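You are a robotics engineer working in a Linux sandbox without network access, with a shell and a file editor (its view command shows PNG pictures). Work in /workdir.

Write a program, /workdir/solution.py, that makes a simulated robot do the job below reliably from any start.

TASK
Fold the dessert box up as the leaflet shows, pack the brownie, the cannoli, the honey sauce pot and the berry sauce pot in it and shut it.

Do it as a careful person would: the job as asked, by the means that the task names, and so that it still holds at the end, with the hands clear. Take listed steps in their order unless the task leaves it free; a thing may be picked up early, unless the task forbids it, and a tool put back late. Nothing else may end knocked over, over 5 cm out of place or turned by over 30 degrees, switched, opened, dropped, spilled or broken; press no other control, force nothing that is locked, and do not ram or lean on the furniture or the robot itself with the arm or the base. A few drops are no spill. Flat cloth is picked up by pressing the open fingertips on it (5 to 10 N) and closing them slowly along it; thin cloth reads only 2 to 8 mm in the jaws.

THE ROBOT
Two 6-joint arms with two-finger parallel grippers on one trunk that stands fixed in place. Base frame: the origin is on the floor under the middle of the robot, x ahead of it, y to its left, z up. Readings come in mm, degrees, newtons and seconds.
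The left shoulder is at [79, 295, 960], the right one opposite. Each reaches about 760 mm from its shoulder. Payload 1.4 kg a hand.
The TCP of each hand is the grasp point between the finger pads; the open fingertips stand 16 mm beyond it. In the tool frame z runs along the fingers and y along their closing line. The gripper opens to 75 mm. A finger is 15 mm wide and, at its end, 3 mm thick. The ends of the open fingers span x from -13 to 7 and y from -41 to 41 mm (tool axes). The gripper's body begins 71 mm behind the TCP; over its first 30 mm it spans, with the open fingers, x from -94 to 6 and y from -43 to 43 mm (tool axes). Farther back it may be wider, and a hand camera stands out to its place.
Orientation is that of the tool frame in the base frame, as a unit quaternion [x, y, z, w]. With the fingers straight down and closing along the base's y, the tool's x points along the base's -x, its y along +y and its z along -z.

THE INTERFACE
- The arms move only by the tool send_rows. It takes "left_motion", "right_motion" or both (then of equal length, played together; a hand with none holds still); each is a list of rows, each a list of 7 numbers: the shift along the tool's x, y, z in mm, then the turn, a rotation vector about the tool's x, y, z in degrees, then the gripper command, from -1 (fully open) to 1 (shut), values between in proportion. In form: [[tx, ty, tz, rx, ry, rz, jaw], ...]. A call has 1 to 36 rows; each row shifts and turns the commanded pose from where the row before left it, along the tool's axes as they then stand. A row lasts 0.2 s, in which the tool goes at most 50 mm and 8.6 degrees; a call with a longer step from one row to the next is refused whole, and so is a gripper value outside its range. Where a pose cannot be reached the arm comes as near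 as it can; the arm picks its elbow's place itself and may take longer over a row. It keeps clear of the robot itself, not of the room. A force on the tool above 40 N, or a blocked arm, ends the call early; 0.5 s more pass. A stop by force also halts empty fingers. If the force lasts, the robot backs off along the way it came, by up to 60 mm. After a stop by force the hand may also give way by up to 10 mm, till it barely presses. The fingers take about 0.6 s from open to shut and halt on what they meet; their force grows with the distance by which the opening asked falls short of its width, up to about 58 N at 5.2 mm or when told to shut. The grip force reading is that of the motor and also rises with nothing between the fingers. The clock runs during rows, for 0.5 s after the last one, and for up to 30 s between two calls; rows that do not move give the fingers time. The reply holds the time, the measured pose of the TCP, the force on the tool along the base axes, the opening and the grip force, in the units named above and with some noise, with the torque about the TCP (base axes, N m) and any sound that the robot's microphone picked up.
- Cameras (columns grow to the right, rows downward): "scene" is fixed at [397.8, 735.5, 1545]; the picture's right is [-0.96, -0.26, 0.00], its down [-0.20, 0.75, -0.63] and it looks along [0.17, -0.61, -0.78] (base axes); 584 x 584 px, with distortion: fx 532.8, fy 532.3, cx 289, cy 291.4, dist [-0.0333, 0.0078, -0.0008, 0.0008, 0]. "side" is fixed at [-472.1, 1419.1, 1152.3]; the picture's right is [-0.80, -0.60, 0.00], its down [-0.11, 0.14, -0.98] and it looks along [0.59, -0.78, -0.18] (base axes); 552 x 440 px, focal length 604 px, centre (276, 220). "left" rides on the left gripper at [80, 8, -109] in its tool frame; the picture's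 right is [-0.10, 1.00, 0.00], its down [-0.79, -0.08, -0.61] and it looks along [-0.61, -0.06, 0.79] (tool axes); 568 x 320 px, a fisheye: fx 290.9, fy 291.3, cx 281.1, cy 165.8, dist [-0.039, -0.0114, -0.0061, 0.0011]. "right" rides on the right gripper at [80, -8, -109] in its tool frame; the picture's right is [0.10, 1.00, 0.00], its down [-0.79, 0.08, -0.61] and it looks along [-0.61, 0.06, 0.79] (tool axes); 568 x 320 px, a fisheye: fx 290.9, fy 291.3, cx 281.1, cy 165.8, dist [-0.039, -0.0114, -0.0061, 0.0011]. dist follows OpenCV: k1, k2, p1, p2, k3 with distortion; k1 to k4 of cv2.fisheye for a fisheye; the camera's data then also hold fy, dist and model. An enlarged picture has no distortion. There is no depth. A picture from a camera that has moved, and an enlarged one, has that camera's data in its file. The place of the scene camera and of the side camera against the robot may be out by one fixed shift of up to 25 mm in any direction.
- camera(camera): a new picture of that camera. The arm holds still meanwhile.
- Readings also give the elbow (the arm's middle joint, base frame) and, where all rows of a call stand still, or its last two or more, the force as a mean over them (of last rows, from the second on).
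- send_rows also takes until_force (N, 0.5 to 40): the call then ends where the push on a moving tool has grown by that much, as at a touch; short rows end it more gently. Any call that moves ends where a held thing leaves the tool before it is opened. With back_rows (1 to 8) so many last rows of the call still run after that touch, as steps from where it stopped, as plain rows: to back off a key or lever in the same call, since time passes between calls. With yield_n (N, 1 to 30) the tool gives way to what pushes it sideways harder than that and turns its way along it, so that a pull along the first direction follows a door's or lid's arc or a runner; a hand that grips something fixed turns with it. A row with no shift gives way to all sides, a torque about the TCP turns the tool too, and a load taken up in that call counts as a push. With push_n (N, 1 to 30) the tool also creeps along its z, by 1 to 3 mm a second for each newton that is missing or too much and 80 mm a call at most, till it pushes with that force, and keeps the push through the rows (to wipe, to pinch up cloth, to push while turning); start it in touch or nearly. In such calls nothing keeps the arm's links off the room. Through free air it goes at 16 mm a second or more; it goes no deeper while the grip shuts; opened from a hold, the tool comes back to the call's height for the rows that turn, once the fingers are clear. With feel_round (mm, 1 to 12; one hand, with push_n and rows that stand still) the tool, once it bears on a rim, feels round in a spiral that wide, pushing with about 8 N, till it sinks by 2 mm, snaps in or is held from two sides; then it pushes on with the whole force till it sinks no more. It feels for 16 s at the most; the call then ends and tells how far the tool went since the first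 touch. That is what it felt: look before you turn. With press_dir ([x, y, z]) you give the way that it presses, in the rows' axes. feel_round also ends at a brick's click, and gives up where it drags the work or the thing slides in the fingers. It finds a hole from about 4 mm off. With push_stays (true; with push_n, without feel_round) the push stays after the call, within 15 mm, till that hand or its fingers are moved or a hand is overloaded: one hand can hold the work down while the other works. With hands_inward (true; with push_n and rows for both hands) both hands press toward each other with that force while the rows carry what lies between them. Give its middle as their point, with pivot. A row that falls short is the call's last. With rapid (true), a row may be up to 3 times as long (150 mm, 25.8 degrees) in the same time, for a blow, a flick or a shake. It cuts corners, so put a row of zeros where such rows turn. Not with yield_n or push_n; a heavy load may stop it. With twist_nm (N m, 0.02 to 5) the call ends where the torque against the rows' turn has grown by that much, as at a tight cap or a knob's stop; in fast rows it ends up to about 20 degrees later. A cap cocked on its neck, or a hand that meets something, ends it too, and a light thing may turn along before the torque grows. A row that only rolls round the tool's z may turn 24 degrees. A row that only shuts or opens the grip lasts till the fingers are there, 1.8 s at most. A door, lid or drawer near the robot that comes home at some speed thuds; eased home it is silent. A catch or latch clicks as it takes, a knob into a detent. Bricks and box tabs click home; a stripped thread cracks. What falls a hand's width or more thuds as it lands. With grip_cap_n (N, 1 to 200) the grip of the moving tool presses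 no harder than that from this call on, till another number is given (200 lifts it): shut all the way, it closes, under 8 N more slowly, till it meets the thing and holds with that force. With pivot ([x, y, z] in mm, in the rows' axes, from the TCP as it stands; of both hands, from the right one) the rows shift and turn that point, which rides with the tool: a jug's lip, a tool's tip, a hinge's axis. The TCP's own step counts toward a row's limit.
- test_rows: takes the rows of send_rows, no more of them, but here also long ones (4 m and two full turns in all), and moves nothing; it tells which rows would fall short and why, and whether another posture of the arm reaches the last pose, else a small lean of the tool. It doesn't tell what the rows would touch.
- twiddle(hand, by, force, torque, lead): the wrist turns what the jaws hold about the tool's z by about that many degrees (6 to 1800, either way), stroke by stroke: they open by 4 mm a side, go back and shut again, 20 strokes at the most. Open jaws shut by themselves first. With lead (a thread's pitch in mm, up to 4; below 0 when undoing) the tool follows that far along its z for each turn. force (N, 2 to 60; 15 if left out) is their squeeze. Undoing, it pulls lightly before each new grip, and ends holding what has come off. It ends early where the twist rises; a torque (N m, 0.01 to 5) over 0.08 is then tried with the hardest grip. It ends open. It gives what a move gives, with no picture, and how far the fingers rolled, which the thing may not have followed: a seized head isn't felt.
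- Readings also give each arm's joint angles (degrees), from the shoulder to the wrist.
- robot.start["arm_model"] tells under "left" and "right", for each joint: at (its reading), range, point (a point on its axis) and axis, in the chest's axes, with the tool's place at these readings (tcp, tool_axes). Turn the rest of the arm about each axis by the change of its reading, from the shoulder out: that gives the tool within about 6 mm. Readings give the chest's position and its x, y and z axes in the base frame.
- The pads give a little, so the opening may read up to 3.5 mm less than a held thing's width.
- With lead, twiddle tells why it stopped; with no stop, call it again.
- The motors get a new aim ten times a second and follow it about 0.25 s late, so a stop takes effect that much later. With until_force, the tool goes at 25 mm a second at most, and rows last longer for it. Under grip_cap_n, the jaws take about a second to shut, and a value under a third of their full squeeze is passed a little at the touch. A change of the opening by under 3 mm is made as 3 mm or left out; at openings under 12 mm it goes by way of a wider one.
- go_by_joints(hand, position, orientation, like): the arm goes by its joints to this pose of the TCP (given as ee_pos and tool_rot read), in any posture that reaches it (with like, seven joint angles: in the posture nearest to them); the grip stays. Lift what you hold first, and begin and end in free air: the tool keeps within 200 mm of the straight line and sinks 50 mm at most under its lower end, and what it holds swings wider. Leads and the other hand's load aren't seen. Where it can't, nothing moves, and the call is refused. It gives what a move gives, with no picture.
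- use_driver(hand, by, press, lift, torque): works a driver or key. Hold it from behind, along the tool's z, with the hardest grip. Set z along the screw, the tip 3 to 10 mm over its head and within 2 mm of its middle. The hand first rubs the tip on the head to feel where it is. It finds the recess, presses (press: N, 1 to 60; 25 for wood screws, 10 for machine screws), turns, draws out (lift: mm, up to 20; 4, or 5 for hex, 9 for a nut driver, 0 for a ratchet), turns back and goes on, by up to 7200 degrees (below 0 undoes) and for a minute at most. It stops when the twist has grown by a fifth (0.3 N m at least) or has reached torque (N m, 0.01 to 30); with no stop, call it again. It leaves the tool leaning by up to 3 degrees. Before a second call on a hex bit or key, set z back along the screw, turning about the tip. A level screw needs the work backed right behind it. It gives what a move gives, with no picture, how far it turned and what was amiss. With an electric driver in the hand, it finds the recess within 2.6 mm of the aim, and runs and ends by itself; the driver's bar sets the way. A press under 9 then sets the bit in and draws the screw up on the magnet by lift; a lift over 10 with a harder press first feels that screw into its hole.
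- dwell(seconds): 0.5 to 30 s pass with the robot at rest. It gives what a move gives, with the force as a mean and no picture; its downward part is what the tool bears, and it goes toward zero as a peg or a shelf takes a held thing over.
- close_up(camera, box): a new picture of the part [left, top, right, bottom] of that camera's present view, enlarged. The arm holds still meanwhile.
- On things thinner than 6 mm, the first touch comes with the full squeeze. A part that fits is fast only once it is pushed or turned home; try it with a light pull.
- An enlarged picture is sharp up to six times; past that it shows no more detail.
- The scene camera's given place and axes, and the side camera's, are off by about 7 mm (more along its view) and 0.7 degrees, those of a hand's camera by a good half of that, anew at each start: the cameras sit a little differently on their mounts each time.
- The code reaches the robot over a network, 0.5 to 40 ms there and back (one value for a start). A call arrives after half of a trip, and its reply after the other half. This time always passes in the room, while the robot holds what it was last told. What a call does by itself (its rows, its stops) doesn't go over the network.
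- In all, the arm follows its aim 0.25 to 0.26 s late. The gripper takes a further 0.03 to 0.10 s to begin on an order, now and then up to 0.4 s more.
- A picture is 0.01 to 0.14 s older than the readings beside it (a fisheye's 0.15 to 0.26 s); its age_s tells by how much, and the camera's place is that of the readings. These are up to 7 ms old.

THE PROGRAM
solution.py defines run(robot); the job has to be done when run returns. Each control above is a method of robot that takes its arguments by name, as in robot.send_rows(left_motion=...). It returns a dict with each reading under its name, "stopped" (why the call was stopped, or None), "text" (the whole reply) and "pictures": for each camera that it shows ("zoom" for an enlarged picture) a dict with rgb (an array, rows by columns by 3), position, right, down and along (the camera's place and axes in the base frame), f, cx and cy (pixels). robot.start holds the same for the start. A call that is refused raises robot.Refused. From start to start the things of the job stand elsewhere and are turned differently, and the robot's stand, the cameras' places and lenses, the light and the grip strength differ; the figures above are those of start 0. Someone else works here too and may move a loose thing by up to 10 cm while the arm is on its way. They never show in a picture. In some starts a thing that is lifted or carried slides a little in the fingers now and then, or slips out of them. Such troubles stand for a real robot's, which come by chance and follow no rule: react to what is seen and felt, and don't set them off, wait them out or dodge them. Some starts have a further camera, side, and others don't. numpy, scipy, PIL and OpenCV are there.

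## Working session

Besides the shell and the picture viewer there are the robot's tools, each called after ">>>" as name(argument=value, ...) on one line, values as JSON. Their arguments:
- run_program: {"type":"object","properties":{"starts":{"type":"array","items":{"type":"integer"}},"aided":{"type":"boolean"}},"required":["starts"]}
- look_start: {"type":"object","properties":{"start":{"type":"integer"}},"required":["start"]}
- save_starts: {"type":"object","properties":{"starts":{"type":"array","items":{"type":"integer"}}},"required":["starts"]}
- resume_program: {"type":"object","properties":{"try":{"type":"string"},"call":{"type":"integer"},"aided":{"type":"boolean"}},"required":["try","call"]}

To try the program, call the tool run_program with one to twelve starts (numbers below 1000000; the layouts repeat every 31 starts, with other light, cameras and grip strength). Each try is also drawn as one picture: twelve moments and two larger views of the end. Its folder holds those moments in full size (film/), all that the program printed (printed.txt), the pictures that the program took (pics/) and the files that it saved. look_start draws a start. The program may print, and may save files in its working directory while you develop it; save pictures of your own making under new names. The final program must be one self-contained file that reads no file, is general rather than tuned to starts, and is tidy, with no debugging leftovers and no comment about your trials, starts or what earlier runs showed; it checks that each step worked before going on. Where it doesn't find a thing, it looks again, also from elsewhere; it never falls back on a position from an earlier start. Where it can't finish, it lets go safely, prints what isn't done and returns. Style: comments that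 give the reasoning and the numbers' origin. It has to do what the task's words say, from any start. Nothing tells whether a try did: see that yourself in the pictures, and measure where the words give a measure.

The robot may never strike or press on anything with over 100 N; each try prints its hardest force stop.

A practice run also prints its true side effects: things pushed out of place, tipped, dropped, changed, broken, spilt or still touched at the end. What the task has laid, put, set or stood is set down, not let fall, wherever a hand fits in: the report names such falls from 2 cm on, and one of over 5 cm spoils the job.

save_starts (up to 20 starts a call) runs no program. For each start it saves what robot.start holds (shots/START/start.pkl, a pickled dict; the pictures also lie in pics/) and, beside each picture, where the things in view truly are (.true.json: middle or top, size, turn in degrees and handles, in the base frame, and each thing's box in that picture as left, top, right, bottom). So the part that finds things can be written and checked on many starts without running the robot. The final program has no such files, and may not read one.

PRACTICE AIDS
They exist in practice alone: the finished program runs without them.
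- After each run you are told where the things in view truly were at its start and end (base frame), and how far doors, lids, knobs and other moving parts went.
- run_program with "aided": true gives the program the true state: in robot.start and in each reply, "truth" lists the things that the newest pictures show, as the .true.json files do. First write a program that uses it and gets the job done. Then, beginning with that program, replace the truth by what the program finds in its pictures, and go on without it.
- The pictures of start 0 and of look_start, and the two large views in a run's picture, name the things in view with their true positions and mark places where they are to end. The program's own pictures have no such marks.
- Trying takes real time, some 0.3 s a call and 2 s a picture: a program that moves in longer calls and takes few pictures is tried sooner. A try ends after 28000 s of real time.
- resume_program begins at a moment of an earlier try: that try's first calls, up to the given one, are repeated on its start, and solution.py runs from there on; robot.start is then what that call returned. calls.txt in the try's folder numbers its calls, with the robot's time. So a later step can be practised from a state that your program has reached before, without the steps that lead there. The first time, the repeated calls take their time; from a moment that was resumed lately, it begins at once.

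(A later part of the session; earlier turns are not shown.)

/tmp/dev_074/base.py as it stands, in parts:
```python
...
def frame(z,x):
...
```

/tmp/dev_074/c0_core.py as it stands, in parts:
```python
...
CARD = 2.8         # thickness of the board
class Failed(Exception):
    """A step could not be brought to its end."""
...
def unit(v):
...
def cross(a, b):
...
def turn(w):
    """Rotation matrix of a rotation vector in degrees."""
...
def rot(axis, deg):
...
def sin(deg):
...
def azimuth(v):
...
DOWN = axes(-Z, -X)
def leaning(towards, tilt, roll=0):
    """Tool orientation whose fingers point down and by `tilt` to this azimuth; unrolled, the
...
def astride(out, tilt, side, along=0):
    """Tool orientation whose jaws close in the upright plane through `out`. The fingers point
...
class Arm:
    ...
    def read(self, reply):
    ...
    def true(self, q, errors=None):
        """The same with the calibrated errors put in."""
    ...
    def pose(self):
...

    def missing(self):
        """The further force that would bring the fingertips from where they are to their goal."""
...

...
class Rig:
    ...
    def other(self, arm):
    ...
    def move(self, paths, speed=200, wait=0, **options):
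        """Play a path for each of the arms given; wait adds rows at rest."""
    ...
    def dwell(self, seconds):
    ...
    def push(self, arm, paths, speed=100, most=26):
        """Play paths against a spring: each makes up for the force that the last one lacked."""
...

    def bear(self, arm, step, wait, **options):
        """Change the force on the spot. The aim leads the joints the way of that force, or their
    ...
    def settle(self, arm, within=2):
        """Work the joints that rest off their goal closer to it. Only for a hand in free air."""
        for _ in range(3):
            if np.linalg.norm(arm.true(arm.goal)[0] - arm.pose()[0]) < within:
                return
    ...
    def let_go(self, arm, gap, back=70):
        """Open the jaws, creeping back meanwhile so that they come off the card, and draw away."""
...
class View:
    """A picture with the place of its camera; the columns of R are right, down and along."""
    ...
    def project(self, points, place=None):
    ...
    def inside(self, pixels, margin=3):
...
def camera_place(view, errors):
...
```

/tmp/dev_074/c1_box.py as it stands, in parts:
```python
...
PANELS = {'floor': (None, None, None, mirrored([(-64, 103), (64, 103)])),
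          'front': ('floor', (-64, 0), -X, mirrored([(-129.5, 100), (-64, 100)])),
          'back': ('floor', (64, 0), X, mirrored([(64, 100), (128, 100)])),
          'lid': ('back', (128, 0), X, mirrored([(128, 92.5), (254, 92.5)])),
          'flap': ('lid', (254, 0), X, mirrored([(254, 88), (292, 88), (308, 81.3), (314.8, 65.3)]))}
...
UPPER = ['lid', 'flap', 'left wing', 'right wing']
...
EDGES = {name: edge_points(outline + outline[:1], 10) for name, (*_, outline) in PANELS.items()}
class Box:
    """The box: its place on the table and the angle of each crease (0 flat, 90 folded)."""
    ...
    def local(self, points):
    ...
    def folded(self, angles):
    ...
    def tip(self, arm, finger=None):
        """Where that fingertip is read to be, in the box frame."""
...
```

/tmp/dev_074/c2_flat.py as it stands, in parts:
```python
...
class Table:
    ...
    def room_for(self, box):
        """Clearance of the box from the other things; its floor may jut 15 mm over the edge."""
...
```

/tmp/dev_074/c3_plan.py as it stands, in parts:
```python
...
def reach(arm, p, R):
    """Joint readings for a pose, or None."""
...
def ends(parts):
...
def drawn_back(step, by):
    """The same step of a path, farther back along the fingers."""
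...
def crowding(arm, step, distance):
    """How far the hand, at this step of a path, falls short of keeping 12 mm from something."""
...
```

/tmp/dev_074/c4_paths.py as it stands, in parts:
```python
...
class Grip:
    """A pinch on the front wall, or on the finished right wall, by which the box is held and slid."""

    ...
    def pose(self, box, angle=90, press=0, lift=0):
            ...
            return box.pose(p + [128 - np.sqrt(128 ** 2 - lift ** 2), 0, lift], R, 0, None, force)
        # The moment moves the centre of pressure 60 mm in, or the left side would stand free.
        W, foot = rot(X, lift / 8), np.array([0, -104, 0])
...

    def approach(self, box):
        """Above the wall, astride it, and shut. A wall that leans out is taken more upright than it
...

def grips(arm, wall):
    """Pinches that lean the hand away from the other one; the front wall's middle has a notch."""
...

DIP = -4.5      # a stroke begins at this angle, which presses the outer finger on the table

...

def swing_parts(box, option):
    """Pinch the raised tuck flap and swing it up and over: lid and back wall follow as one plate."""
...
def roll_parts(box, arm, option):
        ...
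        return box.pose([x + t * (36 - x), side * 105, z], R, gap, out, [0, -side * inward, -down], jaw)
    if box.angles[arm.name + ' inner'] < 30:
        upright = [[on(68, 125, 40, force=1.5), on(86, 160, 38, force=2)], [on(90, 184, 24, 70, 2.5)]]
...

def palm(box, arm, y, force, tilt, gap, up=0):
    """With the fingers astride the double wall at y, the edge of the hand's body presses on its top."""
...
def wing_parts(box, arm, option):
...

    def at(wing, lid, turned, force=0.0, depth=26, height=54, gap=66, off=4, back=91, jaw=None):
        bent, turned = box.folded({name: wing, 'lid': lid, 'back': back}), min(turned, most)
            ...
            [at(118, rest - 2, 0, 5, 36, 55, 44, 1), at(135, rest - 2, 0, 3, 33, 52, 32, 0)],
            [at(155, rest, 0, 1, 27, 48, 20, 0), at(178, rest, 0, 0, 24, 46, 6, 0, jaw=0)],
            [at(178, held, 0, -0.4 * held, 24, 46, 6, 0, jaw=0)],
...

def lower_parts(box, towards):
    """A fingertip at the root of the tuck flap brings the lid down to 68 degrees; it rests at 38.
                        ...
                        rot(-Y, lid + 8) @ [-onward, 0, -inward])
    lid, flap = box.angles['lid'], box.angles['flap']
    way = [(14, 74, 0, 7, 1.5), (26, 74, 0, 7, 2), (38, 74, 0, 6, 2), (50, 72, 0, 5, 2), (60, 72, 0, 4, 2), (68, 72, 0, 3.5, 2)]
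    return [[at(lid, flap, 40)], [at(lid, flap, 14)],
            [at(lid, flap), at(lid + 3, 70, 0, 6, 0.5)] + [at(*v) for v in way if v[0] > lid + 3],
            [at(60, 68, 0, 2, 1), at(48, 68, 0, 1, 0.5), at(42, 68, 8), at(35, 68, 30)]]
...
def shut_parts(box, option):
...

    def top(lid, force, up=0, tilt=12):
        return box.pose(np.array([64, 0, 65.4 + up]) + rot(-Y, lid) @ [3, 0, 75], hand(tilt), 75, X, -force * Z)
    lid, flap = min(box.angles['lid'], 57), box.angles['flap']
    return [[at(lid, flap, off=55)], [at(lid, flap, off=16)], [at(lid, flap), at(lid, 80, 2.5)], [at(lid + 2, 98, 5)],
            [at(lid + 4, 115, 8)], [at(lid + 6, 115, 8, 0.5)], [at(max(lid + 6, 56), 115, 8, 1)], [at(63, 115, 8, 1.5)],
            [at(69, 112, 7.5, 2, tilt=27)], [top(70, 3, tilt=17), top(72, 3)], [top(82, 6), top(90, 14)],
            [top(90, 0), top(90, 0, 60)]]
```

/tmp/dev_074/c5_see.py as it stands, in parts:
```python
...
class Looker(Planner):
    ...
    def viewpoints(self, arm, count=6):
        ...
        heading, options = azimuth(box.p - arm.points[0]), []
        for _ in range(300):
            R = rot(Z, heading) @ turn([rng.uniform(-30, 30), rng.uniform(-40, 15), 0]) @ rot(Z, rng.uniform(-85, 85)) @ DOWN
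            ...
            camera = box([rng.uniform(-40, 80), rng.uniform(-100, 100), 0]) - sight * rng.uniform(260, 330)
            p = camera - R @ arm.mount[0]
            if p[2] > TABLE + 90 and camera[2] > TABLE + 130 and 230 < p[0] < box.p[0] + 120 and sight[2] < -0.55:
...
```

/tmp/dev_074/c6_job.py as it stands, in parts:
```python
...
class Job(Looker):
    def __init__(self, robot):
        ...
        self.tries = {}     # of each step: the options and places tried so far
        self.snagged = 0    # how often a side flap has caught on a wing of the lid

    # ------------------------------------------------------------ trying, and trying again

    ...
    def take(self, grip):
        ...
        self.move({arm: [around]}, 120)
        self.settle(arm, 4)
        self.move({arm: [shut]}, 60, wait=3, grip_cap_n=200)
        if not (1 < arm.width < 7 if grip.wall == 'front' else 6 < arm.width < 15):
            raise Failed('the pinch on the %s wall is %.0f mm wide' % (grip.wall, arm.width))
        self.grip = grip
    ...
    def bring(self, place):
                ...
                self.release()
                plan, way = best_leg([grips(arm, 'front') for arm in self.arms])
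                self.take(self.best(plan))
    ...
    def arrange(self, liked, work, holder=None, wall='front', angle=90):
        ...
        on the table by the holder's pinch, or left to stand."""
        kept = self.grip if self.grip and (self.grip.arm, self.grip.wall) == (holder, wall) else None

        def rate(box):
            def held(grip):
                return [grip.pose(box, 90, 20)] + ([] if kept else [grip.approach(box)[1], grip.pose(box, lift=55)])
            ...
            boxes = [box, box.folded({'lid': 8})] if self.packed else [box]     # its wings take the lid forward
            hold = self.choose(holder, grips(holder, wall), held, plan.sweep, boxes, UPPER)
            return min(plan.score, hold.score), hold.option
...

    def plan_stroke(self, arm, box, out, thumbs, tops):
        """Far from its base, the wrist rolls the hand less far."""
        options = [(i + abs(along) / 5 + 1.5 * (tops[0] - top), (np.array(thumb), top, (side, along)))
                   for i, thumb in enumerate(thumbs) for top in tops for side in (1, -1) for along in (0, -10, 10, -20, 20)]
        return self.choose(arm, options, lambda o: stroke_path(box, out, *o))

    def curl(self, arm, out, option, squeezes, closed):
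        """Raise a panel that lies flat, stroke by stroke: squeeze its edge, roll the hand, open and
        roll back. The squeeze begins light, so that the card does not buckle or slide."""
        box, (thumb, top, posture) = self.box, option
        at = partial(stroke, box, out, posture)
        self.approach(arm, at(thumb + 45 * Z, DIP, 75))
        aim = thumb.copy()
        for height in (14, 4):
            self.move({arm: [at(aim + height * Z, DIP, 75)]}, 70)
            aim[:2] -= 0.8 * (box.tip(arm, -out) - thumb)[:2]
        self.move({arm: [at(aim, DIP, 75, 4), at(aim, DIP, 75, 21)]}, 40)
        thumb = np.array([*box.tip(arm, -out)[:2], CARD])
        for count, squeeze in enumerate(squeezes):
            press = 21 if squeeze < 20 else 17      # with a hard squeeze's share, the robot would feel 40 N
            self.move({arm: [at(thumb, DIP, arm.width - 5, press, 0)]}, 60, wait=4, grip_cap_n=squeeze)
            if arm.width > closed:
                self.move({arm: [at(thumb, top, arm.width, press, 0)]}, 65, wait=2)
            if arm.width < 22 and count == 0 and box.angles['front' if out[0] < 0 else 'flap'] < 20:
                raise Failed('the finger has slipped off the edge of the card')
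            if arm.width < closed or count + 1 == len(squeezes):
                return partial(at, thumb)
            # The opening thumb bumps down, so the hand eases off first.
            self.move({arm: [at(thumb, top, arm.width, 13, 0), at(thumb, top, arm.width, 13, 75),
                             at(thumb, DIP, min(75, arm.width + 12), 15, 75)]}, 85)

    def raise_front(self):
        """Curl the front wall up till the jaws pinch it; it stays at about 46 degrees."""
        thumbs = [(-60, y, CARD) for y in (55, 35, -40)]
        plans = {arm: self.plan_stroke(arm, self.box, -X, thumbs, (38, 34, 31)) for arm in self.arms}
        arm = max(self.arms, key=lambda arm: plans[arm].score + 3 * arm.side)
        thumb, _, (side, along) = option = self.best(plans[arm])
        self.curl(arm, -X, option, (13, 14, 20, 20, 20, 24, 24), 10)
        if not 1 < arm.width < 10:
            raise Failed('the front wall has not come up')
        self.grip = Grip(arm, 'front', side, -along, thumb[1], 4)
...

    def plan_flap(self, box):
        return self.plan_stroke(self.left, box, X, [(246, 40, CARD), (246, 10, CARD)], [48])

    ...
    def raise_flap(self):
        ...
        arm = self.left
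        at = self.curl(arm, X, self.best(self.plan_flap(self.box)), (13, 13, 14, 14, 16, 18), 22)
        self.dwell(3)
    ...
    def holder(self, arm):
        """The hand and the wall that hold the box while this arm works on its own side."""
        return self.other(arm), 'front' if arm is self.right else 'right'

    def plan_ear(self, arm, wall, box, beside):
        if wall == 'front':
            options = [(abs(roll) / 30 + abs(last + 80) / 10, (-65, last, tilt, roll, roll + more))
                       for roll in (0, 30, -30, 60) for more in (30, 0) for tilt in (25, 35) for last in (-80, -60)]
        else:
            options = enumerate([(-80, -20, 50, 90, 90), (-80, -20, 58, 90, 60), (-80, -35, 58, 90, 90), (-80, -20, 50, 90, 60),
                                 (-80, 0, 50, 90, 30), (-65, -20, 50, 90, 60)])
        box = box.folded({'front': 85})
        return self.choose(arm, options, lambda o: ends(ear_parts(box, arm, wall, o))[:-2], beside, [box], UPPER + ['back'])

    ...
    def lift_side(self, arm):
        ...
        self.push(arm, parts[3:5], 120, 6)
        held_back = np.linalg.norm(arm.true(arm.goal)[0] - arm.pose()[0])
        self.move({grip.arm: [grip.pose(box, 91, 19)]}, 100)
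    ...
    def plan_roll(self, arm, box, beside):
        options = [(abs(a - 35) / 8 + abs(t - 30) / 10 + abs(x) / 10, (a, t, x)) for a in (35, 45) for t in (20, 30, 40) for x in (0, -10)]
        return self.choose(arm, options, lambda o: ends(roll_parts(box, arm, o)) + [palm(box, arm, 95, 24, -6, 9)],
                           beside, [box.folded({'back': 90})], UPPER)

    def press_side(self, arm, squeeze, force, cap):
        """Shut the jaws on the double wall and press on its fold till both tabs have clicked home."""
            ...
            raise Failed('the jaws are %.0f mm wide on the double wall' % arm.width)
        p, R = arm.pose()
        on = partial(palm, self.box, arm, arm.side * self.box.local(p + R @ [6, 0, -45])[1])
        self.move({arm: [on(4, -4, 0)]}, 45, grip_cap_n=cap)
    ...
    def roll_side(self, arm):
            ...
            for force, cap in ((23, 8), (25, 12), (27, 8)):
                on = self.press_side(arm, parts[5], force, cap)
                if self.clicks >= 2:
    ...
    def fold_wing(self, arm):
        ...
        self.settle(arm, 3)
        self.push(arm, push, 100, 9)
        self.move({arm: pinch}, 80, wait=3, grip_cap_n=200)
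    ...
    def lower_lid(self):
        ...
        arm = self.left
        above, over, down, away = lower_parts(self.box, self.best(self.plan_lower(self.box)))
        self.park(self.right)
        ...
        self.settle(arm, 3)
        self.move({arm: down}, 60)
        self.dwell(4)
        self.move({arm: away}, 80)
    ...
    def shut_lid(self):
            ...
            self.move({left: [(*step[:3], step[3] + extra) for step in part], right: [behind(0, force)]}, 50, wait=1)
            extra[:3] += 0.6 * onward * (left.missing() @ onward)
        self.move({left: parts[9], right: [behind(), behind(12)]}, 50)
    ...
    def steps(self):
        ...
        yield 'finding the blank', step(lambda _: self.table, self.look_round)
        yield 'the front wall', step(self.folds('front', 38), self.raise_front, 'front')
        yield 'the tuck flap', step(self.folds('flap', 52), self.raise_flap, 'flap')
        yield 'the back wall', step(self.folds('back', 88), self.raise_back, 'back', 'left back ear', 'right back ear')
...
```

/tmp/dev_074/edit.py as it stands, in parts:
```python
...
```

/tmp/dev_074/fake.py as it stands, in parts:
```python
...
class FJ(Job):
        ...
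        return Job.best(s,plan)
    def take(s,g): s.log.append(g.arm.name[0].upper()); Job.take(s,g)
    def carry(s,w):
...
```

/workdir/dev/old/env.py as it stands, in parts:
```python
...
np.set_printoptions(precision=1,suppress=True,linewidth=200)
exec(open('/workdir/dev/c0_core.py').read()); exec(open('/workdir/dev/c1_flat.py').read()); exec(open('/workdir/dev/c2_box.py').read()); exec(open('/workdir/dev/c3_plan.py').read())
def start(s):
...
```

```bash
cd /workdir; cat > /tmp/e1.py <<'E'
exec(open('/workdir/dev/edit.py').read())
# grips
between('c4_paths.py','def grips(arm, wall):','DIP = -4.5','''def grips(arm, wall, box):
    """Pinches that lean the hand away from the other one; the front wall's middle has a notch.
    A hand that brushed an adjoining wall would push the box away, so it keeps 5 mm off at least."""
    if wall == 'right':
        options = [(abs(a - 37) / 8 + abs(x + 15) / 20, Grip(arm, wall, -1, a, x, 33)) for a in (30, 35, 40, 45) for x in (-5, -10, -15, -20)]
    else:
        options = [(abs(a - 25) / 10 + abs(y - 35) / 10, Grip(arm, wall, k, -arm.side * a, arm.side * y, 33))
                   for k in (1, -1) for a in (0, 15, 25, 35, -15) for y in (35, 50, 65)]
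    walls = partial(box.distance, names=['front'] if wall == 'right' else [arm.name + ' outer', arm.name + ' inner'])
    crowded = [max(crowding(arm, step, walls) for step in grip.approach(box)) for _, grip in options]
    return [(price + short / 2, grip) for (price, grip), short in zip(options, crowded) if short < 7]


''')
sub('c6_job.py',"best_leg([grips(arm, 'front') for arm in self.arms])","best_leg([grips(arm, 'front', self.box) for arm in self.arms])")
sub('c6_job.py',"""== (holder, wall) else None

        def rate""","""== (holder, wall) else None
        pinches = holder and grips(holder, wall, self.box)

        def rate""")
sub('c6_job.py',"self.choose(holder, grips(holder, wall), held","self.choose(holder, pinches, held")
sub('c6_job.py',"""        self.settle(arm, 4)
        self.move({arm: [shut]}""","""        self.settle(arm, 4)
        if arm.miss() > 12:
            raise Failed('the hand has caught on the box')
        self.move({arm: [shut]}""")
sub('c6_job.py',"held_back = np.linalg.norm(arm.true(arm.goal)[0] - arm.pose()[0])","held_back = arm.miss()")
sub('c0_core.py',"""            if np.linalg.norm(arm.true(arm.goal)[0] - arm.pose()[0]) < within:""","""            if arm.miss() < within:""")
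sub('c0_core.py','''    def missing(self):''','''    def miss(self):
        """How far the fingertips are from their goal."""
        return np.linalg.norm(self.true(self.goal)[0] - self.pose()[0])

    def missing(self):''')
# wing
sub('c0_core.py','''    def bear(self, arm''','''    def urge(self, arm, paths, speed, most):
        """The same where the force turns far on the way: only its size is made up, by `most` at most."""
        more = 0
        for path in paths:
            self.move({arm: [(p, R, gap, force * max(0.5, 1 + more / np.linalg.norm(force[:3]))) for p, R, gap, force in path]}, speed)
            more = np.clip(more + 0.7 * arm.missing() @ unit(arm.force[:3]), -1.5, most)

    def bear(self, arm''')
between('c4_paths.py','    def at(wing, lid, turned','            [at(155, rest','''    def at(wing, lid, turned, force=0.0, depth=30, height=58, gap=66, off=4, back=91, jaw=None):
        bent, turned = box.folded({name: wing, 'lid': lid, 'back': back}), min(turned, most)
        off += (54 - depth) * max(sin(turned + 13 - wing), 0)       # the finger's back tapers by 13 degrees
        p = box.local(bent.on(name, [128 + height, side * (92 + depth), -off]))
        R = rot(Z, side * turned) @ rot(X, -side * tilt) @ astride(-X, 0, -side)
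        normal = bent.folded({name: wing - 12}).frame(name)[0] @ Z      # a little outwards, or the tip slides to the crease
        return box.pose(p, R, gap, -X, force * (box.R.T @ normal), jaw)
    now, lid = min(box.angles[name], 0), box.angles['lid']
    rest, held = 0.75 * lid, np.clip(-lid, 0, 12)
    behind = at(now, lid, 15, off=28, back=box.angles['back'] - 3)
    return [[drawn_back(behind, 62)], [behind], [at(now, lid, 15, 1), at(22, lid + 2, 20, 2.2)], [at(45, lid + 2, 40, 3)],
            [at(62, lid + 2, 45, 4.5, 33)], [at(76, lid + 2, 45, 6.5, 36, 60)], [at(88, lid + 2, 45, 6.5, 37, 60)],
            [at(100, lid + 2, 30, 6.5, 38, 60)], [at(110, lid + 1, 10, 6, 38, 60, 60, 3)],
            [at(118, rest - 2, 0, 5, 36, 55, 44, 1), at(135, rest - 2, 0, 3, 33, 52, 32, 0)],
''')
sub('c6_job.py',"self.push(arm, push, 100, 9)","self.urge(arm, push, 100, 4)")
# lowering
between('c4_paths.py','def lower_parts','    lid, flap = box.angles','''def lower_parts(box, towards, firm=1.0):
    """A fingertip at the root of the tuck flap brings the lid down to 68 degrees; it rests at 38.
    It pushes mostly towards the lid's hinge, which keeps it from sliding and the box in place.
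    While that is mostly downwards, it may push `firm` times as hard."""
    def at(lid, flap, off=0, inward=0.0, onward=0.0):
        return box.pose(on_flap(box, lid, flap, 12, 4 + off), leaning(towards, 40), 0, None,
                        rot(-Y, lid + 8) @ [-onward, 0, -inward * np.interp(lid, [26, 60], [firm, 1])])
''')
sub('c4_paths.py',"""            [at(lid, flap), at(lid + 3, 70, 0, 6, 0.5)] + [at(*v)""","""            [at(lid, flap), at(lid + 1, flap, 0, 6)], [at(lid + 3, 70, 0, 7, 0.5)] + [at(*v)""")
sub('c6_job.py',"""        above, over, down, away = lower_parts(self.box, self.best(self.plan_lower(self.box)))""",
"""        firm = min(1.25 + 0.4 * len(self.places), 2.2)      # a fingertip that has skimmed off presses harder
        above, over, (touch, press), down, away = lower_parts(self.box, self.best(self.plan_lower(self.box)), firm)""")
sub('c6_job.py',"""        self.move({arm: down}, 60)
        self.dwell(4)""","""        self.move({arm: [touch]}, 60)
        self.bear(arm, press, 1)
        self.move({arm: down}, 60)
        self.dwell(4)""")
# shutting
between('c4_paths.py','    def top(lid, force, up=0','    lid, flap = min(','''    def top(lid, force, tilt=10, gap=75, up=0):
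        return box.pose(np.array([64, 0, 65.4 + up]) + rot(-Y, lid) @ [3, 0, 75], hand(tilt), gap, X, -force * Z)
''')
sub('c4_paths.py',"""[top(70, 3, tilt=17), top(72, 3)], [top(82, 6), top(90, 14)],
            [top(90, 0), top(90, 0, 60)]]""","""[top(73, 8, 17, 60), top(76, 8, 10, 67), top(80, 8, 8)], [top(90, 14)],
            [top(90, 0), top(90, 0, up=60), top(90, 0, up=135)]]""")
sub('c4_paths.py',"""    and the far fingertip presses the lid home.\"\"\"""","""    and the far fingertip presses the lid home. The jaws open bit by bit as that takes over. At the
    end the hand rises clear of a lid that may spring up again.\"\"\"""")
sub('c6_job.py',"""            extra[:3] += 0.6 * onward""","""            if left.miss() > 24:        # more force would tip the box over
                raise Failed('the lid does not follow the hand')
            extra[:3] += 0.6 * onward""")
# rolling
between('c4_paths.py',"    if box.angles[arm.name + ' inner'] < 30:","def palm",'''
    def under(outer, tilt, force=0.0, off=0):
        """By the trailing finger too, on the outer wall."""
        W = rot(cross(out, Z), outer)
        R = rot(Y, -np.interp(tilt, [0, 40], [along, first_along])) @ astride(out, tilt, side)
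        return box.pose([x, side * 103, CARD / 2] + W @ (43 * out - (2 + off) * Z), R, 75, out, W @ (force * Z))
    if box.angles[arm.name + ' inner'] < 30:
        upright = [[on(45, 95, 40, off=20, up=30)], [on(45, 95, 40, off=10)],
                   [on(68, 125, 40, force=1.5), on(86, 160, 38, force=2)], [on(90, 184, 24, 70, 2.5)]]
    else:       # once rolled, the inner wall no longer brings the outer one up: it would jam on the ears
        now = np.clip(box.angles[arm.name + ' outer'], 30, 68)
        upright = [[drawn_back(under(now, 58, off=12), 50)], [under(now, 58, off=12)],
                   [under(now, 58, 1), under(70, 46, 5)], [under(90, 26, 7)]]
    # Where friction locks the inner wall against the pad, the hand rolls outwards as it squeezes.
    return [*upright,
            [at(55, 3, 58, 6, 2, 0), at(48, 0, 56, 6, 5, 0.2), at(42, -2, 52, 6, 6, 0.4), at(33, -3, 46, 6, 5, 0.7),
             at(22, -4, 38, 5, 3), at(16, -4, 32, 4, 1)],
            *([at(15, -4, 20, 2, -1), at(15, tilt, 9, 1, -3, jaw=0)] for tilt in (-1, 3, 7, 11, 11))]


''')
sub('c6_job.py',"ends(roll_parts(box, arm, o)) +","ends(roll_parts(box, arm, o)[:6]) +")
between('c6_job.py','    def press_side','        p, R = arm.pose()\n        on =','''    def press_side(self, arm, squeezes, force, cap):
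        """Shut the jaws on the double wall and press on its fold till both tabs have clicked home."""
        for squeeze in squeezes:    # the tabs scrape over the floor; lifting a little between squeezes frees them
            self.move({arm: squeeze}, 60, wait=3, persist=True, grip_cap_n=200)
            if arm.width < 11.5:
                break
        if not 6 < arm.width < 11.5:
            raise Failed('the jaws are %.0f mm wide on the double wall' % arm.width)
        if squeeze is not squeezes[0]:
            self.move({arm: squeezes[0][1:]}, 60, persist=True)
''')
sub('c6_job.py',"self.press_side(arm, parts[5], force, cap)","self.press_side(arm, parts[5:], force, cap)")
# strokes
between('c6_job.py','    def plan_stroke','    def plan_flap','''    def plan_stroke(self, arm, box, out, thumbs, tops):
        """From these (price, point) pairs for the thumb. Far from its base, the wrist rolls the hand less far."""
        options = [(price + abs(along) / 5 + 1.5 * (tops[0] - top), (np.array(thumb), top, (side, along)))
                   for price, thumb in thumbs for top in tops for side in (1, -1) for along in (0, -10, 10, -20, 20)]
        return self.choose(arm, options, lambda o: stroke_path(box, out, *o))

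    def curl(self, arm, panel, option, squeezes, closed):
        """Raise a panel that lies flat, stroke by stroke: squeeze its edge, roll the hand, open and
        roll back. The squeeze begins light, so that the card does not buckle or slide."""
        box, out, dip, (thumb, top, posture) = self.box, PANELS[panel][2], self.dips[panel], option
        at = partial(stroke, box, out, posture)
        self.approach(arm, at(thumb + 45 * Z, dip, 75))
        aim = thumb.copy()
        for height in (14, 4):
            self.move({arm: [at(aim + height * Z, dip, 75)]}, 70)
            aim[:2] -= 0.8 * (box.tip(arm, -out) - thumb)[:2]
        self.move({arm: [at(aim, dip, 75, 4), at(aim, dip, 75, 21)]}, 40)
        thumb = np.array([*box.tip(arm, -out)[:2], CARD])
        for count, squeeze in enumerate(squeezes):
            flat = count == 0 and box.angles[panel] < 20
            press = 21 if squeeze < 20 else 17      # with a hard squeeze's share, the robot would feel 40 N
            for cap in (squeeze, squeeze + 4):
                self.move({arm: [at(thumb, dip, arm.width - 5, press, 0)]}, 60, wait=4, grip_cap_n=cap)
                if not flat or arm.width < 67.5:    # else the finger has stuck on the table, short of the edge
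                    break
            squeezed = arm.width
            if squeezed > closed:
                self.move({arm: [at(thumb, top, squeezed, press, 0)]}, 65, wait=2)
            if flat and arm.width < 22:
                # Under 57 mm, the finger bore so much of the load that the thumb slid onto the panel.
                self.dips[panel] = np.clip(dip + (1.3 if squeezed < 57 else -0.8), -7, -1.5)
                raise Failed('the finger has slipped off the edge of the card')
            if arm.width < closed or count + 1 == len(squeezes):
                return partial(at, thumb)
            # The opening thumb bumps down, so the hand eases off first.
            self.move({arm: [at(thumb, top, arm.width, 13, 0), at(thumb, top, arm.width, 13, 75),
                             at(thumb, DIP, min(75, arm.width + 12), 15, 75)]}, 85)

    def overhangs(self, box):
        """For each place along the front wall: how far the stroke's finger stands beyond the table's edge."""
        return {y: self.table.edge - box([-135, y, 0])[0] for y in (55, 35, -40)}

    def plan_front(self, box):
        """A finger beyond the table's edge takes the card best; just at that edge, it catches on it."""
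        thumbs = [(i + (0 if over > 16 else 10 if over > -8 else 4), (-60, y, CARD)) for i, (y, over) in enumerate(self.overhangs(box).items())]
        plans = {arm: self.plan_stroke(arm, box, -X, thumbs, (38, 34, 31)) for arm in self.arms}
        return plans[max(self.arms, key=lambda arm: plans[arm].score + 3 * arm.side)]

    def drag(self, place):
        """Slide the flat blank by the left fingertips: card holds to them better than to the table."""
        arm, away = self.left, azimuth(self.box.p - self.left.points[0]) - self.box.place[2]
        options = [(i + tilt / 20 + abs(roll) / 45, (point, leaning(away, tilt, roll)))
                   for i, point in enumerate([(-10, 30), (-45, 30), (-95, 45)]) for tilt in (10, 25, 40) for roll in (0, 45, -45)]
        option = self.best(self.choose(arm, options, lambda o: ends(drag_parts(self.box, place, *o))))
        above, down, *way = drag_parts(self.box, place, *option)
        self.approach(arm, above[0])
        self.move({arm: down}, 50)
        self.push(arm, way, 50, 20)
        self.let_go(arm, 0, 60)
        self.box = self.box.at(place)
        self.sense(['front'])

    def raise_front(self):
        """Curl the front wall up till the jaws pinch it; it stays at about 46 degrees. If the blank
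        lies badly for that, or two tries have failed, its edge is first drawn over the table's."""
        plan, short = self.plan_front(self.box), 27 - max(self.overhangs(self.box).values())
        if short > 10 and self.box.angles['front'] < 20 and (plan.score < 2 or len(self.places) >= 2):
            nearer = self.box.at(self.box.place - [short, 0, 0])
            if self.table.room_for(nearer) > 0 and self.plan_front(nearer).score > min(plan.score, 0):
                self.drag(nearer.place)
                plan = self.plan_front(self.box)
        thumb, _, (side, along) = option = self.best(plan)
        arm = plan.sweep.arm
        self.curl(arm, 'front', option, (13, 14, 20, 20, 20, 24, 24), 10)
        if not 1 < arm.width < 10:
            raise Failed('the front wall has not come up')
        self.grip = Grip(arm, 'front', side, -along, thumb[1], 4)
        self.box = self.grip.locate(self.box).folded({'front': 90})
        self.move({arm: [self.grip.pose(self.box, 90, 6)]}, 60, wait=2, grip_cap_n=40)

''')
sub('c6_job.py',"[(246, 40, CARD), (246, 10, CARD)], [48])","[(0, (246, 40, CARD)), (1, (246, 10, CARD))], [48])")
sub('c6_job.py',"self.curl(arm, X, self.best","self.curl(arm, 'flap', self.best")
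sub('c6_job.py',"""has caught on a wing of the lid
""","""has caught on a wing of the lid
        self.dips = {'front': DIP, 'flap': DIP}
""")
sub('c6_job.py',"self.raise_front, 'front')","self.raise_front, 'front', tries=10)")
sub('c6_job.py',"self.raise_flap, 'flap')","self.raise_flap, 'flap', tries=8)")
sub('c4_paths.py','''def swing_parts''','''def drag_parts(box, place, point, R):
    """The shut fingers press on the blank with 12 N and pull with what the table's friction takes."""
    point, pull = np.array([*point, CARD]), 6 * box.R.T @ unit([*(place - box.place)[:2], 0])
    way = [[box.at(box.place + t * (place - box.place)).pose(point, R, 0, None, pull - 12 * Z)] for t in (0.3, 0.6, 0.85, 1)]
    return [[box.pose(point + 45 * Z, R, 0)], [box.pose(point, R, 0), box.pose(point, R, 0, None, -12 * Z)], *way]


def swing_parts''')
# viewpoints
between('c5_see.py','        for _ in range(300):','            p = camera - R','''        for i in range(1200):
            if i >= 300 and len(options) >= 20:
                break
            more = max(i - 300, 0) / 900    # an arm that hardly reaches looks from farther off, and at the near side
            R = rot(Z, heading) @ turn([rng.uniform(-30, 30), rng.uniform(-40, 15), 0]) @ rot(Z, rng.uniform(-85, 85)) @ DOWN
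            sight = R @ arm.mount[1][:, 2]
            point = box([rng.uniform(-40, 80), rng.uniform(-100, 100), 0]) - 90 * more * rot(Z, heading) @ X
            camera = point - sight * rng.uniform(260, 330 + 90 * more)
''')
E
python3 /tmp/e1.py; export OMP_NUM_THREADS=1 OPENBLAS_NUM_THREADS=1
cat > /tmp/vp.py <<'E'
exec(open('/workdir/dev/env.py').read())
class R: pass
for s in (22,0,26,4,1,6,17,14,2):
    r=R(); r.start=start(s); j=Looker(r); t=things(s)['dessert box']; j.box=Box((*t['centre'][:2],t['yaw']+90))
    arm=j.right; arm.goal=reach(arm,*parked(arm)); t0=time.time(); qs=j.viewpoints(arm); n=len(j.viewpoints(arm,99)); v=View(r.start['pictures']['right']); v.arm=arm; o=[]
    rim=np.vstack([j.box.on(k,EDGES[k][0]) for k in PANELS])
    for q in qs:
        v.q=q; pl=camera_place(v,arm.errors); o.append('%d%%/%dmm'%(100*v.inside(v.project(rim,pl)).mean(),np.linalg.norm(pl[0]-j.box.p)))
    print(s,n,'%.1fs'%(time.time()-t0),o,np.ptp(qs,axis=0).round())
E
python3 /tmp/vp.py
```

```text
22 20 2.5s ['100%/406mm', '94%/345mm', '100%/406mm', '97%/399mm', '84%/325mm', '100%/424mm'] [ 26.  21.  43.  61.  59. 137.]
0 20 1.8s ['100%/384mm', '100%/399mm', '88%/307mm', '100%/421mm', '89%/363mm', '100%/327mm'] [ 26.  28.  47.  47.  59. 176.]
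26 20 1.8s ['99%/401mm', '85%/389mm', '87%/359mm', '95%/346mm', '83%/348mm', '100%/345mm'] [ 30.  19.  42.  47.  62. 163.]
4 20 1.5s ['98%/371mm', '96%/399mm', '95%/317mm', '96%/334mm', '98%/326mm', '99%/358mm'] [ 21.  25.  55.  55.  47. 182.]
1 20 1.4s ['98%/363mm', '99%/363mm', '95%/309mm', '94%/352mm', '100%/389mm', '89%/345mm'] [ 31.  23.  50.  42.  56. 149.]
6 20 1.1s ['99%/396mm', '87%/392mm', '87%/288mm', '100%/339mm', '94%/392mm', '100%/379mm'] [ 23.  32.  61.  44.  46. 182.]
17 20 1.0s ['100%/380mm', '64%/248mm', '100%/397mm', '99%/359mm', '93%/361mm', '97%/329mm'] [ 35.  34.  57.  54.  49. 190.]
14 20 1.0s ['98%/359mm', '99%/399mm', '68%/279mm', '100%/353mm', '93%/292mm', '100%/343mm'] [ 33.  27.  58.  57.  48. 189.]
2 20 1.3s ['100%/369mm', '71%/284mm', '96%/354mm', '96%/301mm', '88%/310mm', '96%/330mm'] [ 23.  16.  46.  56.  56. 157.]
```

```bash
cd /workdir; export OMP_NUM_THREADS=1 OPENBLAS_NUM_THREADS=1; sed -i "s/    def take(s,g):/    def drag(s,p): s.log.append('DRAG%d'%(s.box.place[0]-p[0])); Job.drag(s,p)\n    def take(s,g):/" dev/fake.py; (python3 dev/fake.py 0 22 5 6 7 27 > /tmp/f1.txt 2>&1 & python3 dev/fake.py 30 14 17 26 24 18 > /tmp/f2.txt 2>&1; wait); cat /tmp/f1.txt /tmp/f2.txt
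```

```text
0 676s 65cpu 136MB DRAG28 tf(430,166,50):-3/5 n25 L bw(430,166,50):-3/5 n8 [raise_back -3] rw(405,255,-4):17/29 n4 L L rw(410,150,5):11/32 n4 R pb(445,130,39):11/25 n7 L R rw(450,170,-44):10/27 n60 R L
  FAKE travel right ['travel', 'pick'] [ -3.  50. 408.]
trying again: the right arm does not reach [368. 160. 775.]
22 658s 51cpu 148MB tf(430,226,56):-4/4 n11 bw(430,226,56):-4/4 n6 [raise_back -4] rw(390,275,-4):3/14 n13 L L rw(410,170,5):11/22 n4 R pb(400,130,9):-10/11 n25 L [pick -3] lw(400,130,9):2/11 n2 R rw(450,170,-44):10/27 n46 R L
5 641s 25cpu 148MB tf(385,146,50):12/60 n2 L rw(420,215,-4):17/116 n2 R L lw(410,90,4):19/132 n5 R R rw(450,150,-44):9/127 n60 R L
6 671s 41cpu 158MB tf(370,206,50):13/26 n8 L rw(450,275,-16):12/62 n14 L L rw(410,130,5):11/30 n2 R pb(415,110,39):19/22 n4 L R rw(435,170,-44):10/87 n60 R L
7 632s 30cpu 167MB tf(400,166,50):13/23 n5 rw(420,215,-4):17/54 n2 R L lw(410,90,4):19/69 n5 R R rw(450,150,-44):9/75 n60 R L
27 624s 25cpu 167MB tf(370,126,50):14/45 n3 rw(420,215,-4):13/115 n2 R L lw(410,90,4):19/118 n5 R R rw(450,150,-44):9/127 n60 R L
30 657s 35cpu 137MB tf(385,186,50):15/26 n4 rw(435,295,-16):10/90 n12 L L rw(410,130,5):11/36 n2 R pb(445,110,33):19/28 n2 L R rw(435,170,-44):10/90 n60 R L
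14 658s 57cpu 148MB DRAG21 tf(445,86,62):-2/19 n22 L bw(445,86,62):-2/19 n4 [raise_back -2] rw(420,215,-4):17/44 n2 L L lw(410,90,4):19/34 n4 R R rw(450,170,-44):10/27 n60 R L
17 656s 54cpu 148MB DRAG22 tf(430,146,50):4/5 n18 L bw(430,146,50):4/5 n10 rw(420,215,-4):13/44 n2 L L lw(410,90,4):19/34 n4 R R rw(450,170,-44):10/27 n60 R L
26 674s 66cpu 158MB tf(415,186,50):0/14 n22 L bw(415,186,50):0/14 n3 rw(450,315,-16):6/76 n20 L L rw(410,170,17):-3/30 n39 [roll_side -11] lw(410,130,-2):11/24 n4 R pb(385,150,27):19/24 n7 L R rw(435,170,-44):10/52 n60 R L
24 670s 32cpu 158MB tf(385,146,50):12/42 n2 R rw(435,235,-10):11/86 n20 R L rw(410,130,5):11/87 n2 R pb(415,50,27):18/28 n3 L R rw(450,150,-44):9/129 n60 R L
18 626s 29cpu 160MB tf(370,86,56):12/44 n5 rw(420,215,-4):17/136 n2 L L lw(410,90,4):19/134 n5 R R rw(450,150,-44):9/127 n60 R L
```

```bash
cd /workdir; export OMP_NUM_THREADS=1 OPENBLAS_NUM_THREADS=1; cat > /tmp/sc.py <<'E'
__name__='x'
exec(open('/workdir/dev/fake.py').read())
r=R(start(5)); r.job=j=FJ(r); j.no=5; j.log=[]; j.look_round(); j.locked={'left','right'}
base=made(**{'left wing':102}); P=grips(j.left,'front',base); print([(round(p,1),g.side,g.along,g.at) for p,g in P])
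for yaw in (-8,-20,-32,-44):
  for y in (70,110,150,190):
    o='%d %d: '%(yaw,y)
    for x in (405,435,465):
        box=base.at((x,y,yaw)); plan=j.plan_wing(j.right,box,None)
        def held(grip): return [grip.pose(box, 90, 20),grip.approach(box)[1], grip.pose(box, lift=55)]
        h=j.choose(j.left,P,held,plan.sweep,[box,box.folded({'lid':8})],UPPER) if plan.score>-30 else plan
        o+=' | %d w%.0f h%.0f %s'%(x,max(plan.score,-99),max(h.score,-99),h.option and (h.option.side,h.option.along,h.option.at) if h is not plan else '')
    print(o,flush=True)
print({k:np.round(t['centre']) for k,t in things(22).items() if 'centre' in t and not k.startswith('dessert box ')})
E
python3 /tmp/sc.py
```

```text
[(2.5, 1, 0, 35), (np.float64(6.8), 1, 0, 50), (4.0, 1, 15, 35), (5.5, 1, 15, 50), (np.float64(10.1), 1, 15, 65), (2.5, -1, 0, 35), (4.0, -1, 0, 50), (5.5, -1, 0, 65), (1.0, -1, -15, 35), (2.5, -1, -15, 50), (4.0, -1, -15, 65), (0.0, -1, -25, 35), (1.5, -1, -25, 50), (np.float64(5.5), -1, -25, 65), (1.0, -1, -35, 35), (np.float64(2.7), -1, -35, 50), (4.0, -1, 15, 35), (5.5, -1, 15, 50), (7.0, -1, 15, 65)]
-8 70:  | 405 w19 h-8 (-1, -35, 50) | 435 w19 h-8 (-1, -35, 50) | 465 w19 h-8 (-1, -35, 50)
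-8 110:  | 405 w19 h-8 (-1, -35, 50) | 435 w19 h-8 (-1, -35, 50) | 465 w19 h-8 (-1, -35, 50)
-8 150:  | 405 w19 h-8 (-1, -35, 50) | 435 w19 h-8 (-1, -35, 50) | 465 w19 h-8 (-1, -35, 50)
-8 190:  | 405 w20 h-7 (-1, -35, 35) | 435 w20 h-7 (-1, -35, 35) | 465 w20 h-7 (-1, -35, 35)
-20 70:  | 405 w19 h-8 (-1, -35, 50) | 435 w19 h-8 (-1, -35, 50) | 465 w19 h-8 (-1, -35, 35)
-20 110:  | 405 w19 h-7 (-1, -35, 35) | 435 w19 h-7 (-1, -35, 35) | 465 w19 h-7 (-1, -35, 35)
-20 150:  | 405 w20 h-7 (-1, -35, 35) | 435 w20 h-7 (-1, -35, 35) | 465 w19 h-7 (-1, -35, 35)
-20 190:  | 405 w20 h-7 (1, 0, 50) | 435 w20 h-7 (1, 0, 50) | 465 w20 h-7 (1, 0, 50)
-32 70:  | 405 w19 h-7 (-1, -35, 35) | 435 w19 h-7 (-1, -35, 35) | 465 w19 h-7 (-1, -35, 35)
-32 110:  | 405 w19 h-7 (-1, -35, 35) | 435 w19 h-7 (1, 0, 50) | 465 w19 h-6 (1, 0, 50)
-32 150:  | 405 w20 h-2 (1, 0, 50) | 435 w20 h-2 (1, 0, 50) | 465 w20 h-2 (1, 0, 50)
-32 190:  | 405 w20 h3 (1, 0, 50) | 435 w20 h3 (1, 0, 50) | 465 w20 h3 (1, 0, 50)
-44 70:  | 405 w-7 h-2 (1, 0, 50) | 435 w11 h-1 (1, 0, 50) | 465 w19 h-0 (1, 0, 50)
-44 110:  | 405 w-7 h2 (1, 0, 50) | 435 w17 h3 (1, 0, 50) | 465 w20 h3 (1, 0, 50)
-44 150:  | 405 w-3 h3 (1, 0, 50) | 435 w20 h3 (1, 0, 50) | 465 w20 h3 (1, 0, 50)
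-44 190:  | 405 w-2 h3 (1, 0, 50) | 435 w20 h3 (1, 0, 50) | 465 w20 h3 (1, 0, 50)
{'dessert box': array([456., 334., 741.]), 'brownie': array([573., -41., 762.]), 'cannoli': array([647., -25., 763.]), 'honey sauce pot': array([495., -11., 762.]), 'berry sauce pot': array([435., -71., 762.])}
```

View /workdir/shots/22/pics/000_scene.png

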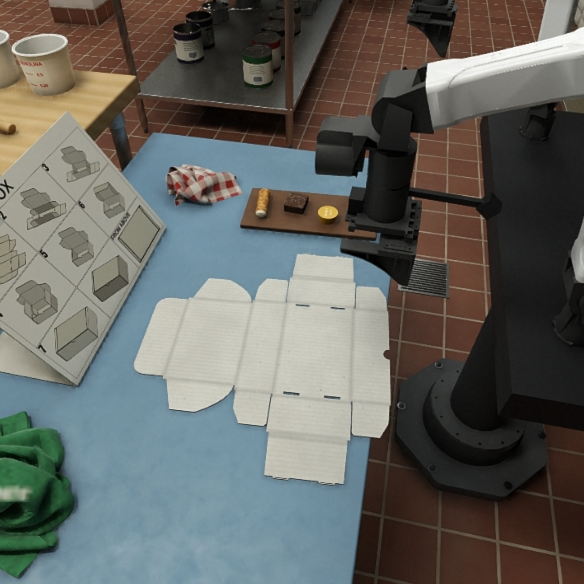

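```bash
cd /workdir; export OMP_NUM_THREADS=1 OPENBLAS_NUM_THREADS=1; cat > /tmp/e2.py <<'E'
exec(open('/workdir/dev/edit.py').read())
sub('c4_paths.py','or on the finished right wall, by','or on a finished side wall, by')
between('c4_paths.py',"        # The moment moves the centre","    def approach",'''        # The moment moves the centre of pressure 60 mm in, or the far side would stand free.
        side = self.side
        W, foot = rot(X, -side * lift / 8), np.array([0, side * 104, 0])
        p = foot + W @ (np.array([self.at, side * 100, self.height]) - foot)
        R = W @ rot(Y, -self.along) @ astride(side * Y, 0, side)
        return box(p), box.R @ R, 0, np.r_[box.R @ force, box.R @ (side * 60 * press * X)]

''')
sub('c4_paths.py',"""    if wall == 'right':
        options = [(abs(a - 37) / 8 + abs(x + 15) / 20, Grip(arm, wall, -1, a, x, 33)) for a in (30, 35, 40, 45) for x in (-5, -10, -15, -20)]
    else:
        options = [(abs(a - 25) / 10 + abs(y - 35) / 10, Grip(arm, wall, k, -arm.side * a, arm.side * y, 33))
                   for k in (1, -1) for a in (0, 15, 25, 35, -15) for y in (35, 50, 65)]
    walls = partial(box.distance, names=['front'] if wall == 'right' else [arm.name + ' outer', arm.name + ' inner'])
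""","""    if wall == 'front':
        options = [(abs(a - 25) / 10 + abs(y - 35) / 10, Grip(arm, wall, k, -arm.side * a, arm.side * y, 33))
                   for k in (1, -1) for a in (0, 15, 25, 35, -15) for y in (35, 50, 65)]
    else:
        options = [(abs(a - 37) / 8 + abs(x + 15) / 20, Grip(arm, wall, arm.side, a, x, 33))
                   for a in (30, 35, 40, 45) for x in (-5, -10, -15, -20)]
    walls = partial(box.distance, names=[arm.name + ' outer', arm.name + ' inner'] if wall == 'front' else ['front'])
""")
sub('c6_job.py',"""        return self.other(arm), 'front' if arm is self.right else 'right'""","""        other = self.other(arm)
        return other, other.name if other.name in self.locked else 'front'""")
E
python3 /tmp/e2.py; cat > /tmp/sc.py <<'E'
__name__='x'
exec(open('/workdir/dev/fake.py').read())
r=R(start(5)); r.job=j=FJ(r); j.no=5; j.log=[]; j.look_round(); j.locked={'left','right'}
base=made(**{'left wing':102}); P=grips(j.left,'left',base)
for yaw in (22,10,-2,-14,-26):
  for y in (50,90,130,170,210):
    o='%d %d: '%(yaw,y)
    for x in (380,410,440,470):
        box=base.at((x,y,yaw)); plan=j.plan_wing(j.right,box,None)
        def held(grip): return [grip.pose(box, 90, 20),grip.approach(box)[1], grip.pose(box, lift=55)]
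        h=j.choose(j.left,P,held,plan.sweep,[box,box.folded({'lid':8})],UPPER) if plan.score>-30 else plan
        o+=' | %d w%.0f h%.0f %s'%(x,max(plan.score,-99),max(h.score,-99),h.option and (h.option.along,h.option.at) if h is not plan else '')
    print(o,flush=True)
E
python3 /tmp/sc.py
```

```text
22 50:  | 380 w-99 h-99  | 410 w-99 h-99  | 440 w-99 h-99  | 470 w-99 h-99 
22 90:  | 380 w-99 h-99  | 410 w-99 h-99  | 440 w-99 h-99  | 470 w-99 h-99 
22 130:  | 380 w1 h-11 (35, -5) | 410 w-99 h-99  | 440 w-99 h-99  | 470 w-99 h-99 
22 170:  | 380 w3 h-11 (35, -5) | 410 w-99 h-99  | 440 w-99 h-99  | 470 w-99 h-99 
22 210:  | 380 w8 h-11 (35, -5) | 410 w-99 h-99  | 440 w-99 h-99  | 470 w-99 h-99 
10 50:  | 380 w19 h-8 (40, -10) | 410 w19 h-8 (40, -15) | 440 w19 h-8 (40, -15) | 470 w-99 h-99 
10 90:  | 380 w19 h-8 (40, -10) | 410 w19 h-8 (40, -15) | 440 w19 h-8 (40, -15) | 470 w6 h-8 (40, -15)
10 130:  | 380 w19 h-8 (40, -10) | 410 w19 h-8 (40, -15) | 440 w19 h-8 (40, -15) | 470 w8 h-8 (40, -15)
10 170:  | 380 w20 h-8 (40, -10) | 410 w20 h-8 (40, -15) | 440 w20 h-8 (40, -15) | 470 w12 h-8 (40, -15)
10 210:  | 380 w20 h-8 (40, -10) | 410 w20 h-8 (40, -15) | 440 w18 h-8 (40, -15) | 470 w-99 h-99 
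-2 50:  | 380 w19 h-8 (40, -15) | 410 w19 h-8 (40, -15) | 440 w19 h-8 (40, -15) | 470 w19 h-8 (40, -15)
-2 90:  | 380 w19 h-8 (40, -15) | 410 w19 h-8 (40, -15) | 440 w19 h-8 (40, -15) | 470 w19 h-8 (40, -15)
-2 130:  | 380 w19 h-8 (40, -15) | 410 w19 h-8 (40, -15) | 440 w19 h-8 (40, -15) | 470 w19 h-8 (40, -15)
-2 170:  | 380 w20 h-8 (40, -15) | 410 w20 h-8 (40, -15) | 440 w20 h-8 (40, -15) | 470 w20 h-8 (40, -15)
-2 210:  | 380 w20 h-8 (40, -15) | 410 w20 h-8 (40, -15) | 440 w20 h-8 (40, -15) | 470 w20 h-8 (40, -15)
-14 50:  | 380 w19 h-8 (40, -15) | 410 w19 h-8 (40, -15) | 440 w19 h-8 (40, -15) | 470 w19 h-8 (40, -15)
-14 90:  | 380 w19 h-8 (40, -15) | 410 w19 h-8 (40, -15) | 440 w19 h-8 (40, -15) | 470 w19 h-8 (40, -15)
-14 130:  | 380 w19 h-8 (40, -15) | 410 w19 h-8 (40, -15) | 440 w19 h-8 (40, -15) | 470 w19 h-8 (40, -15)
-14 170:  | 380 w20 h-8 (40, -15) | 410 w20 h-8 (40, -15) | 440 w20 h-8 (40, -15) | 470 w20 h-8 (40, -15)
-14 210:  | 380 w20 h-8 (40, -15) | 410 w20 h-8 (40, -15) | 440 w20 h-8 (40, -15) | 470 w20 h-8 (40, -15)
-26 50:  | 380 w11 h-8 (40, -15) | 410 w19 h-8 (40, -15) | 440 w19 h-8 (40, -15) | 470 w19 h-8 (40, -15)
-26 90:  | 380 w19 h-8 (40, -15) | 410 w19 h-8 (40, -15) | 440 w19 h-8 (40, -15) | 470 w19 h-8 (40, -15)
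-26 130:  | 380 w19 h-8 (40, -15) | 410 w19 h-8 (40, -15) | 440 w19 h-8 (40, -15) | 470 w19 h-8 (40, -15)
-26 170:  | 380 w20 h-8 (40, -15) | 410 w20 h-8 (40, -15) | 440 w20 h-8 (40, -15) | 470 w20 h-8 (40, -15)
-26 210:  | 380 w20 h-8 (40, -15) | 410 w20 h-8 (40, -15) | 440 w20 h-8 (40, -15) | 470 w20 h-8 (40, -15)
```

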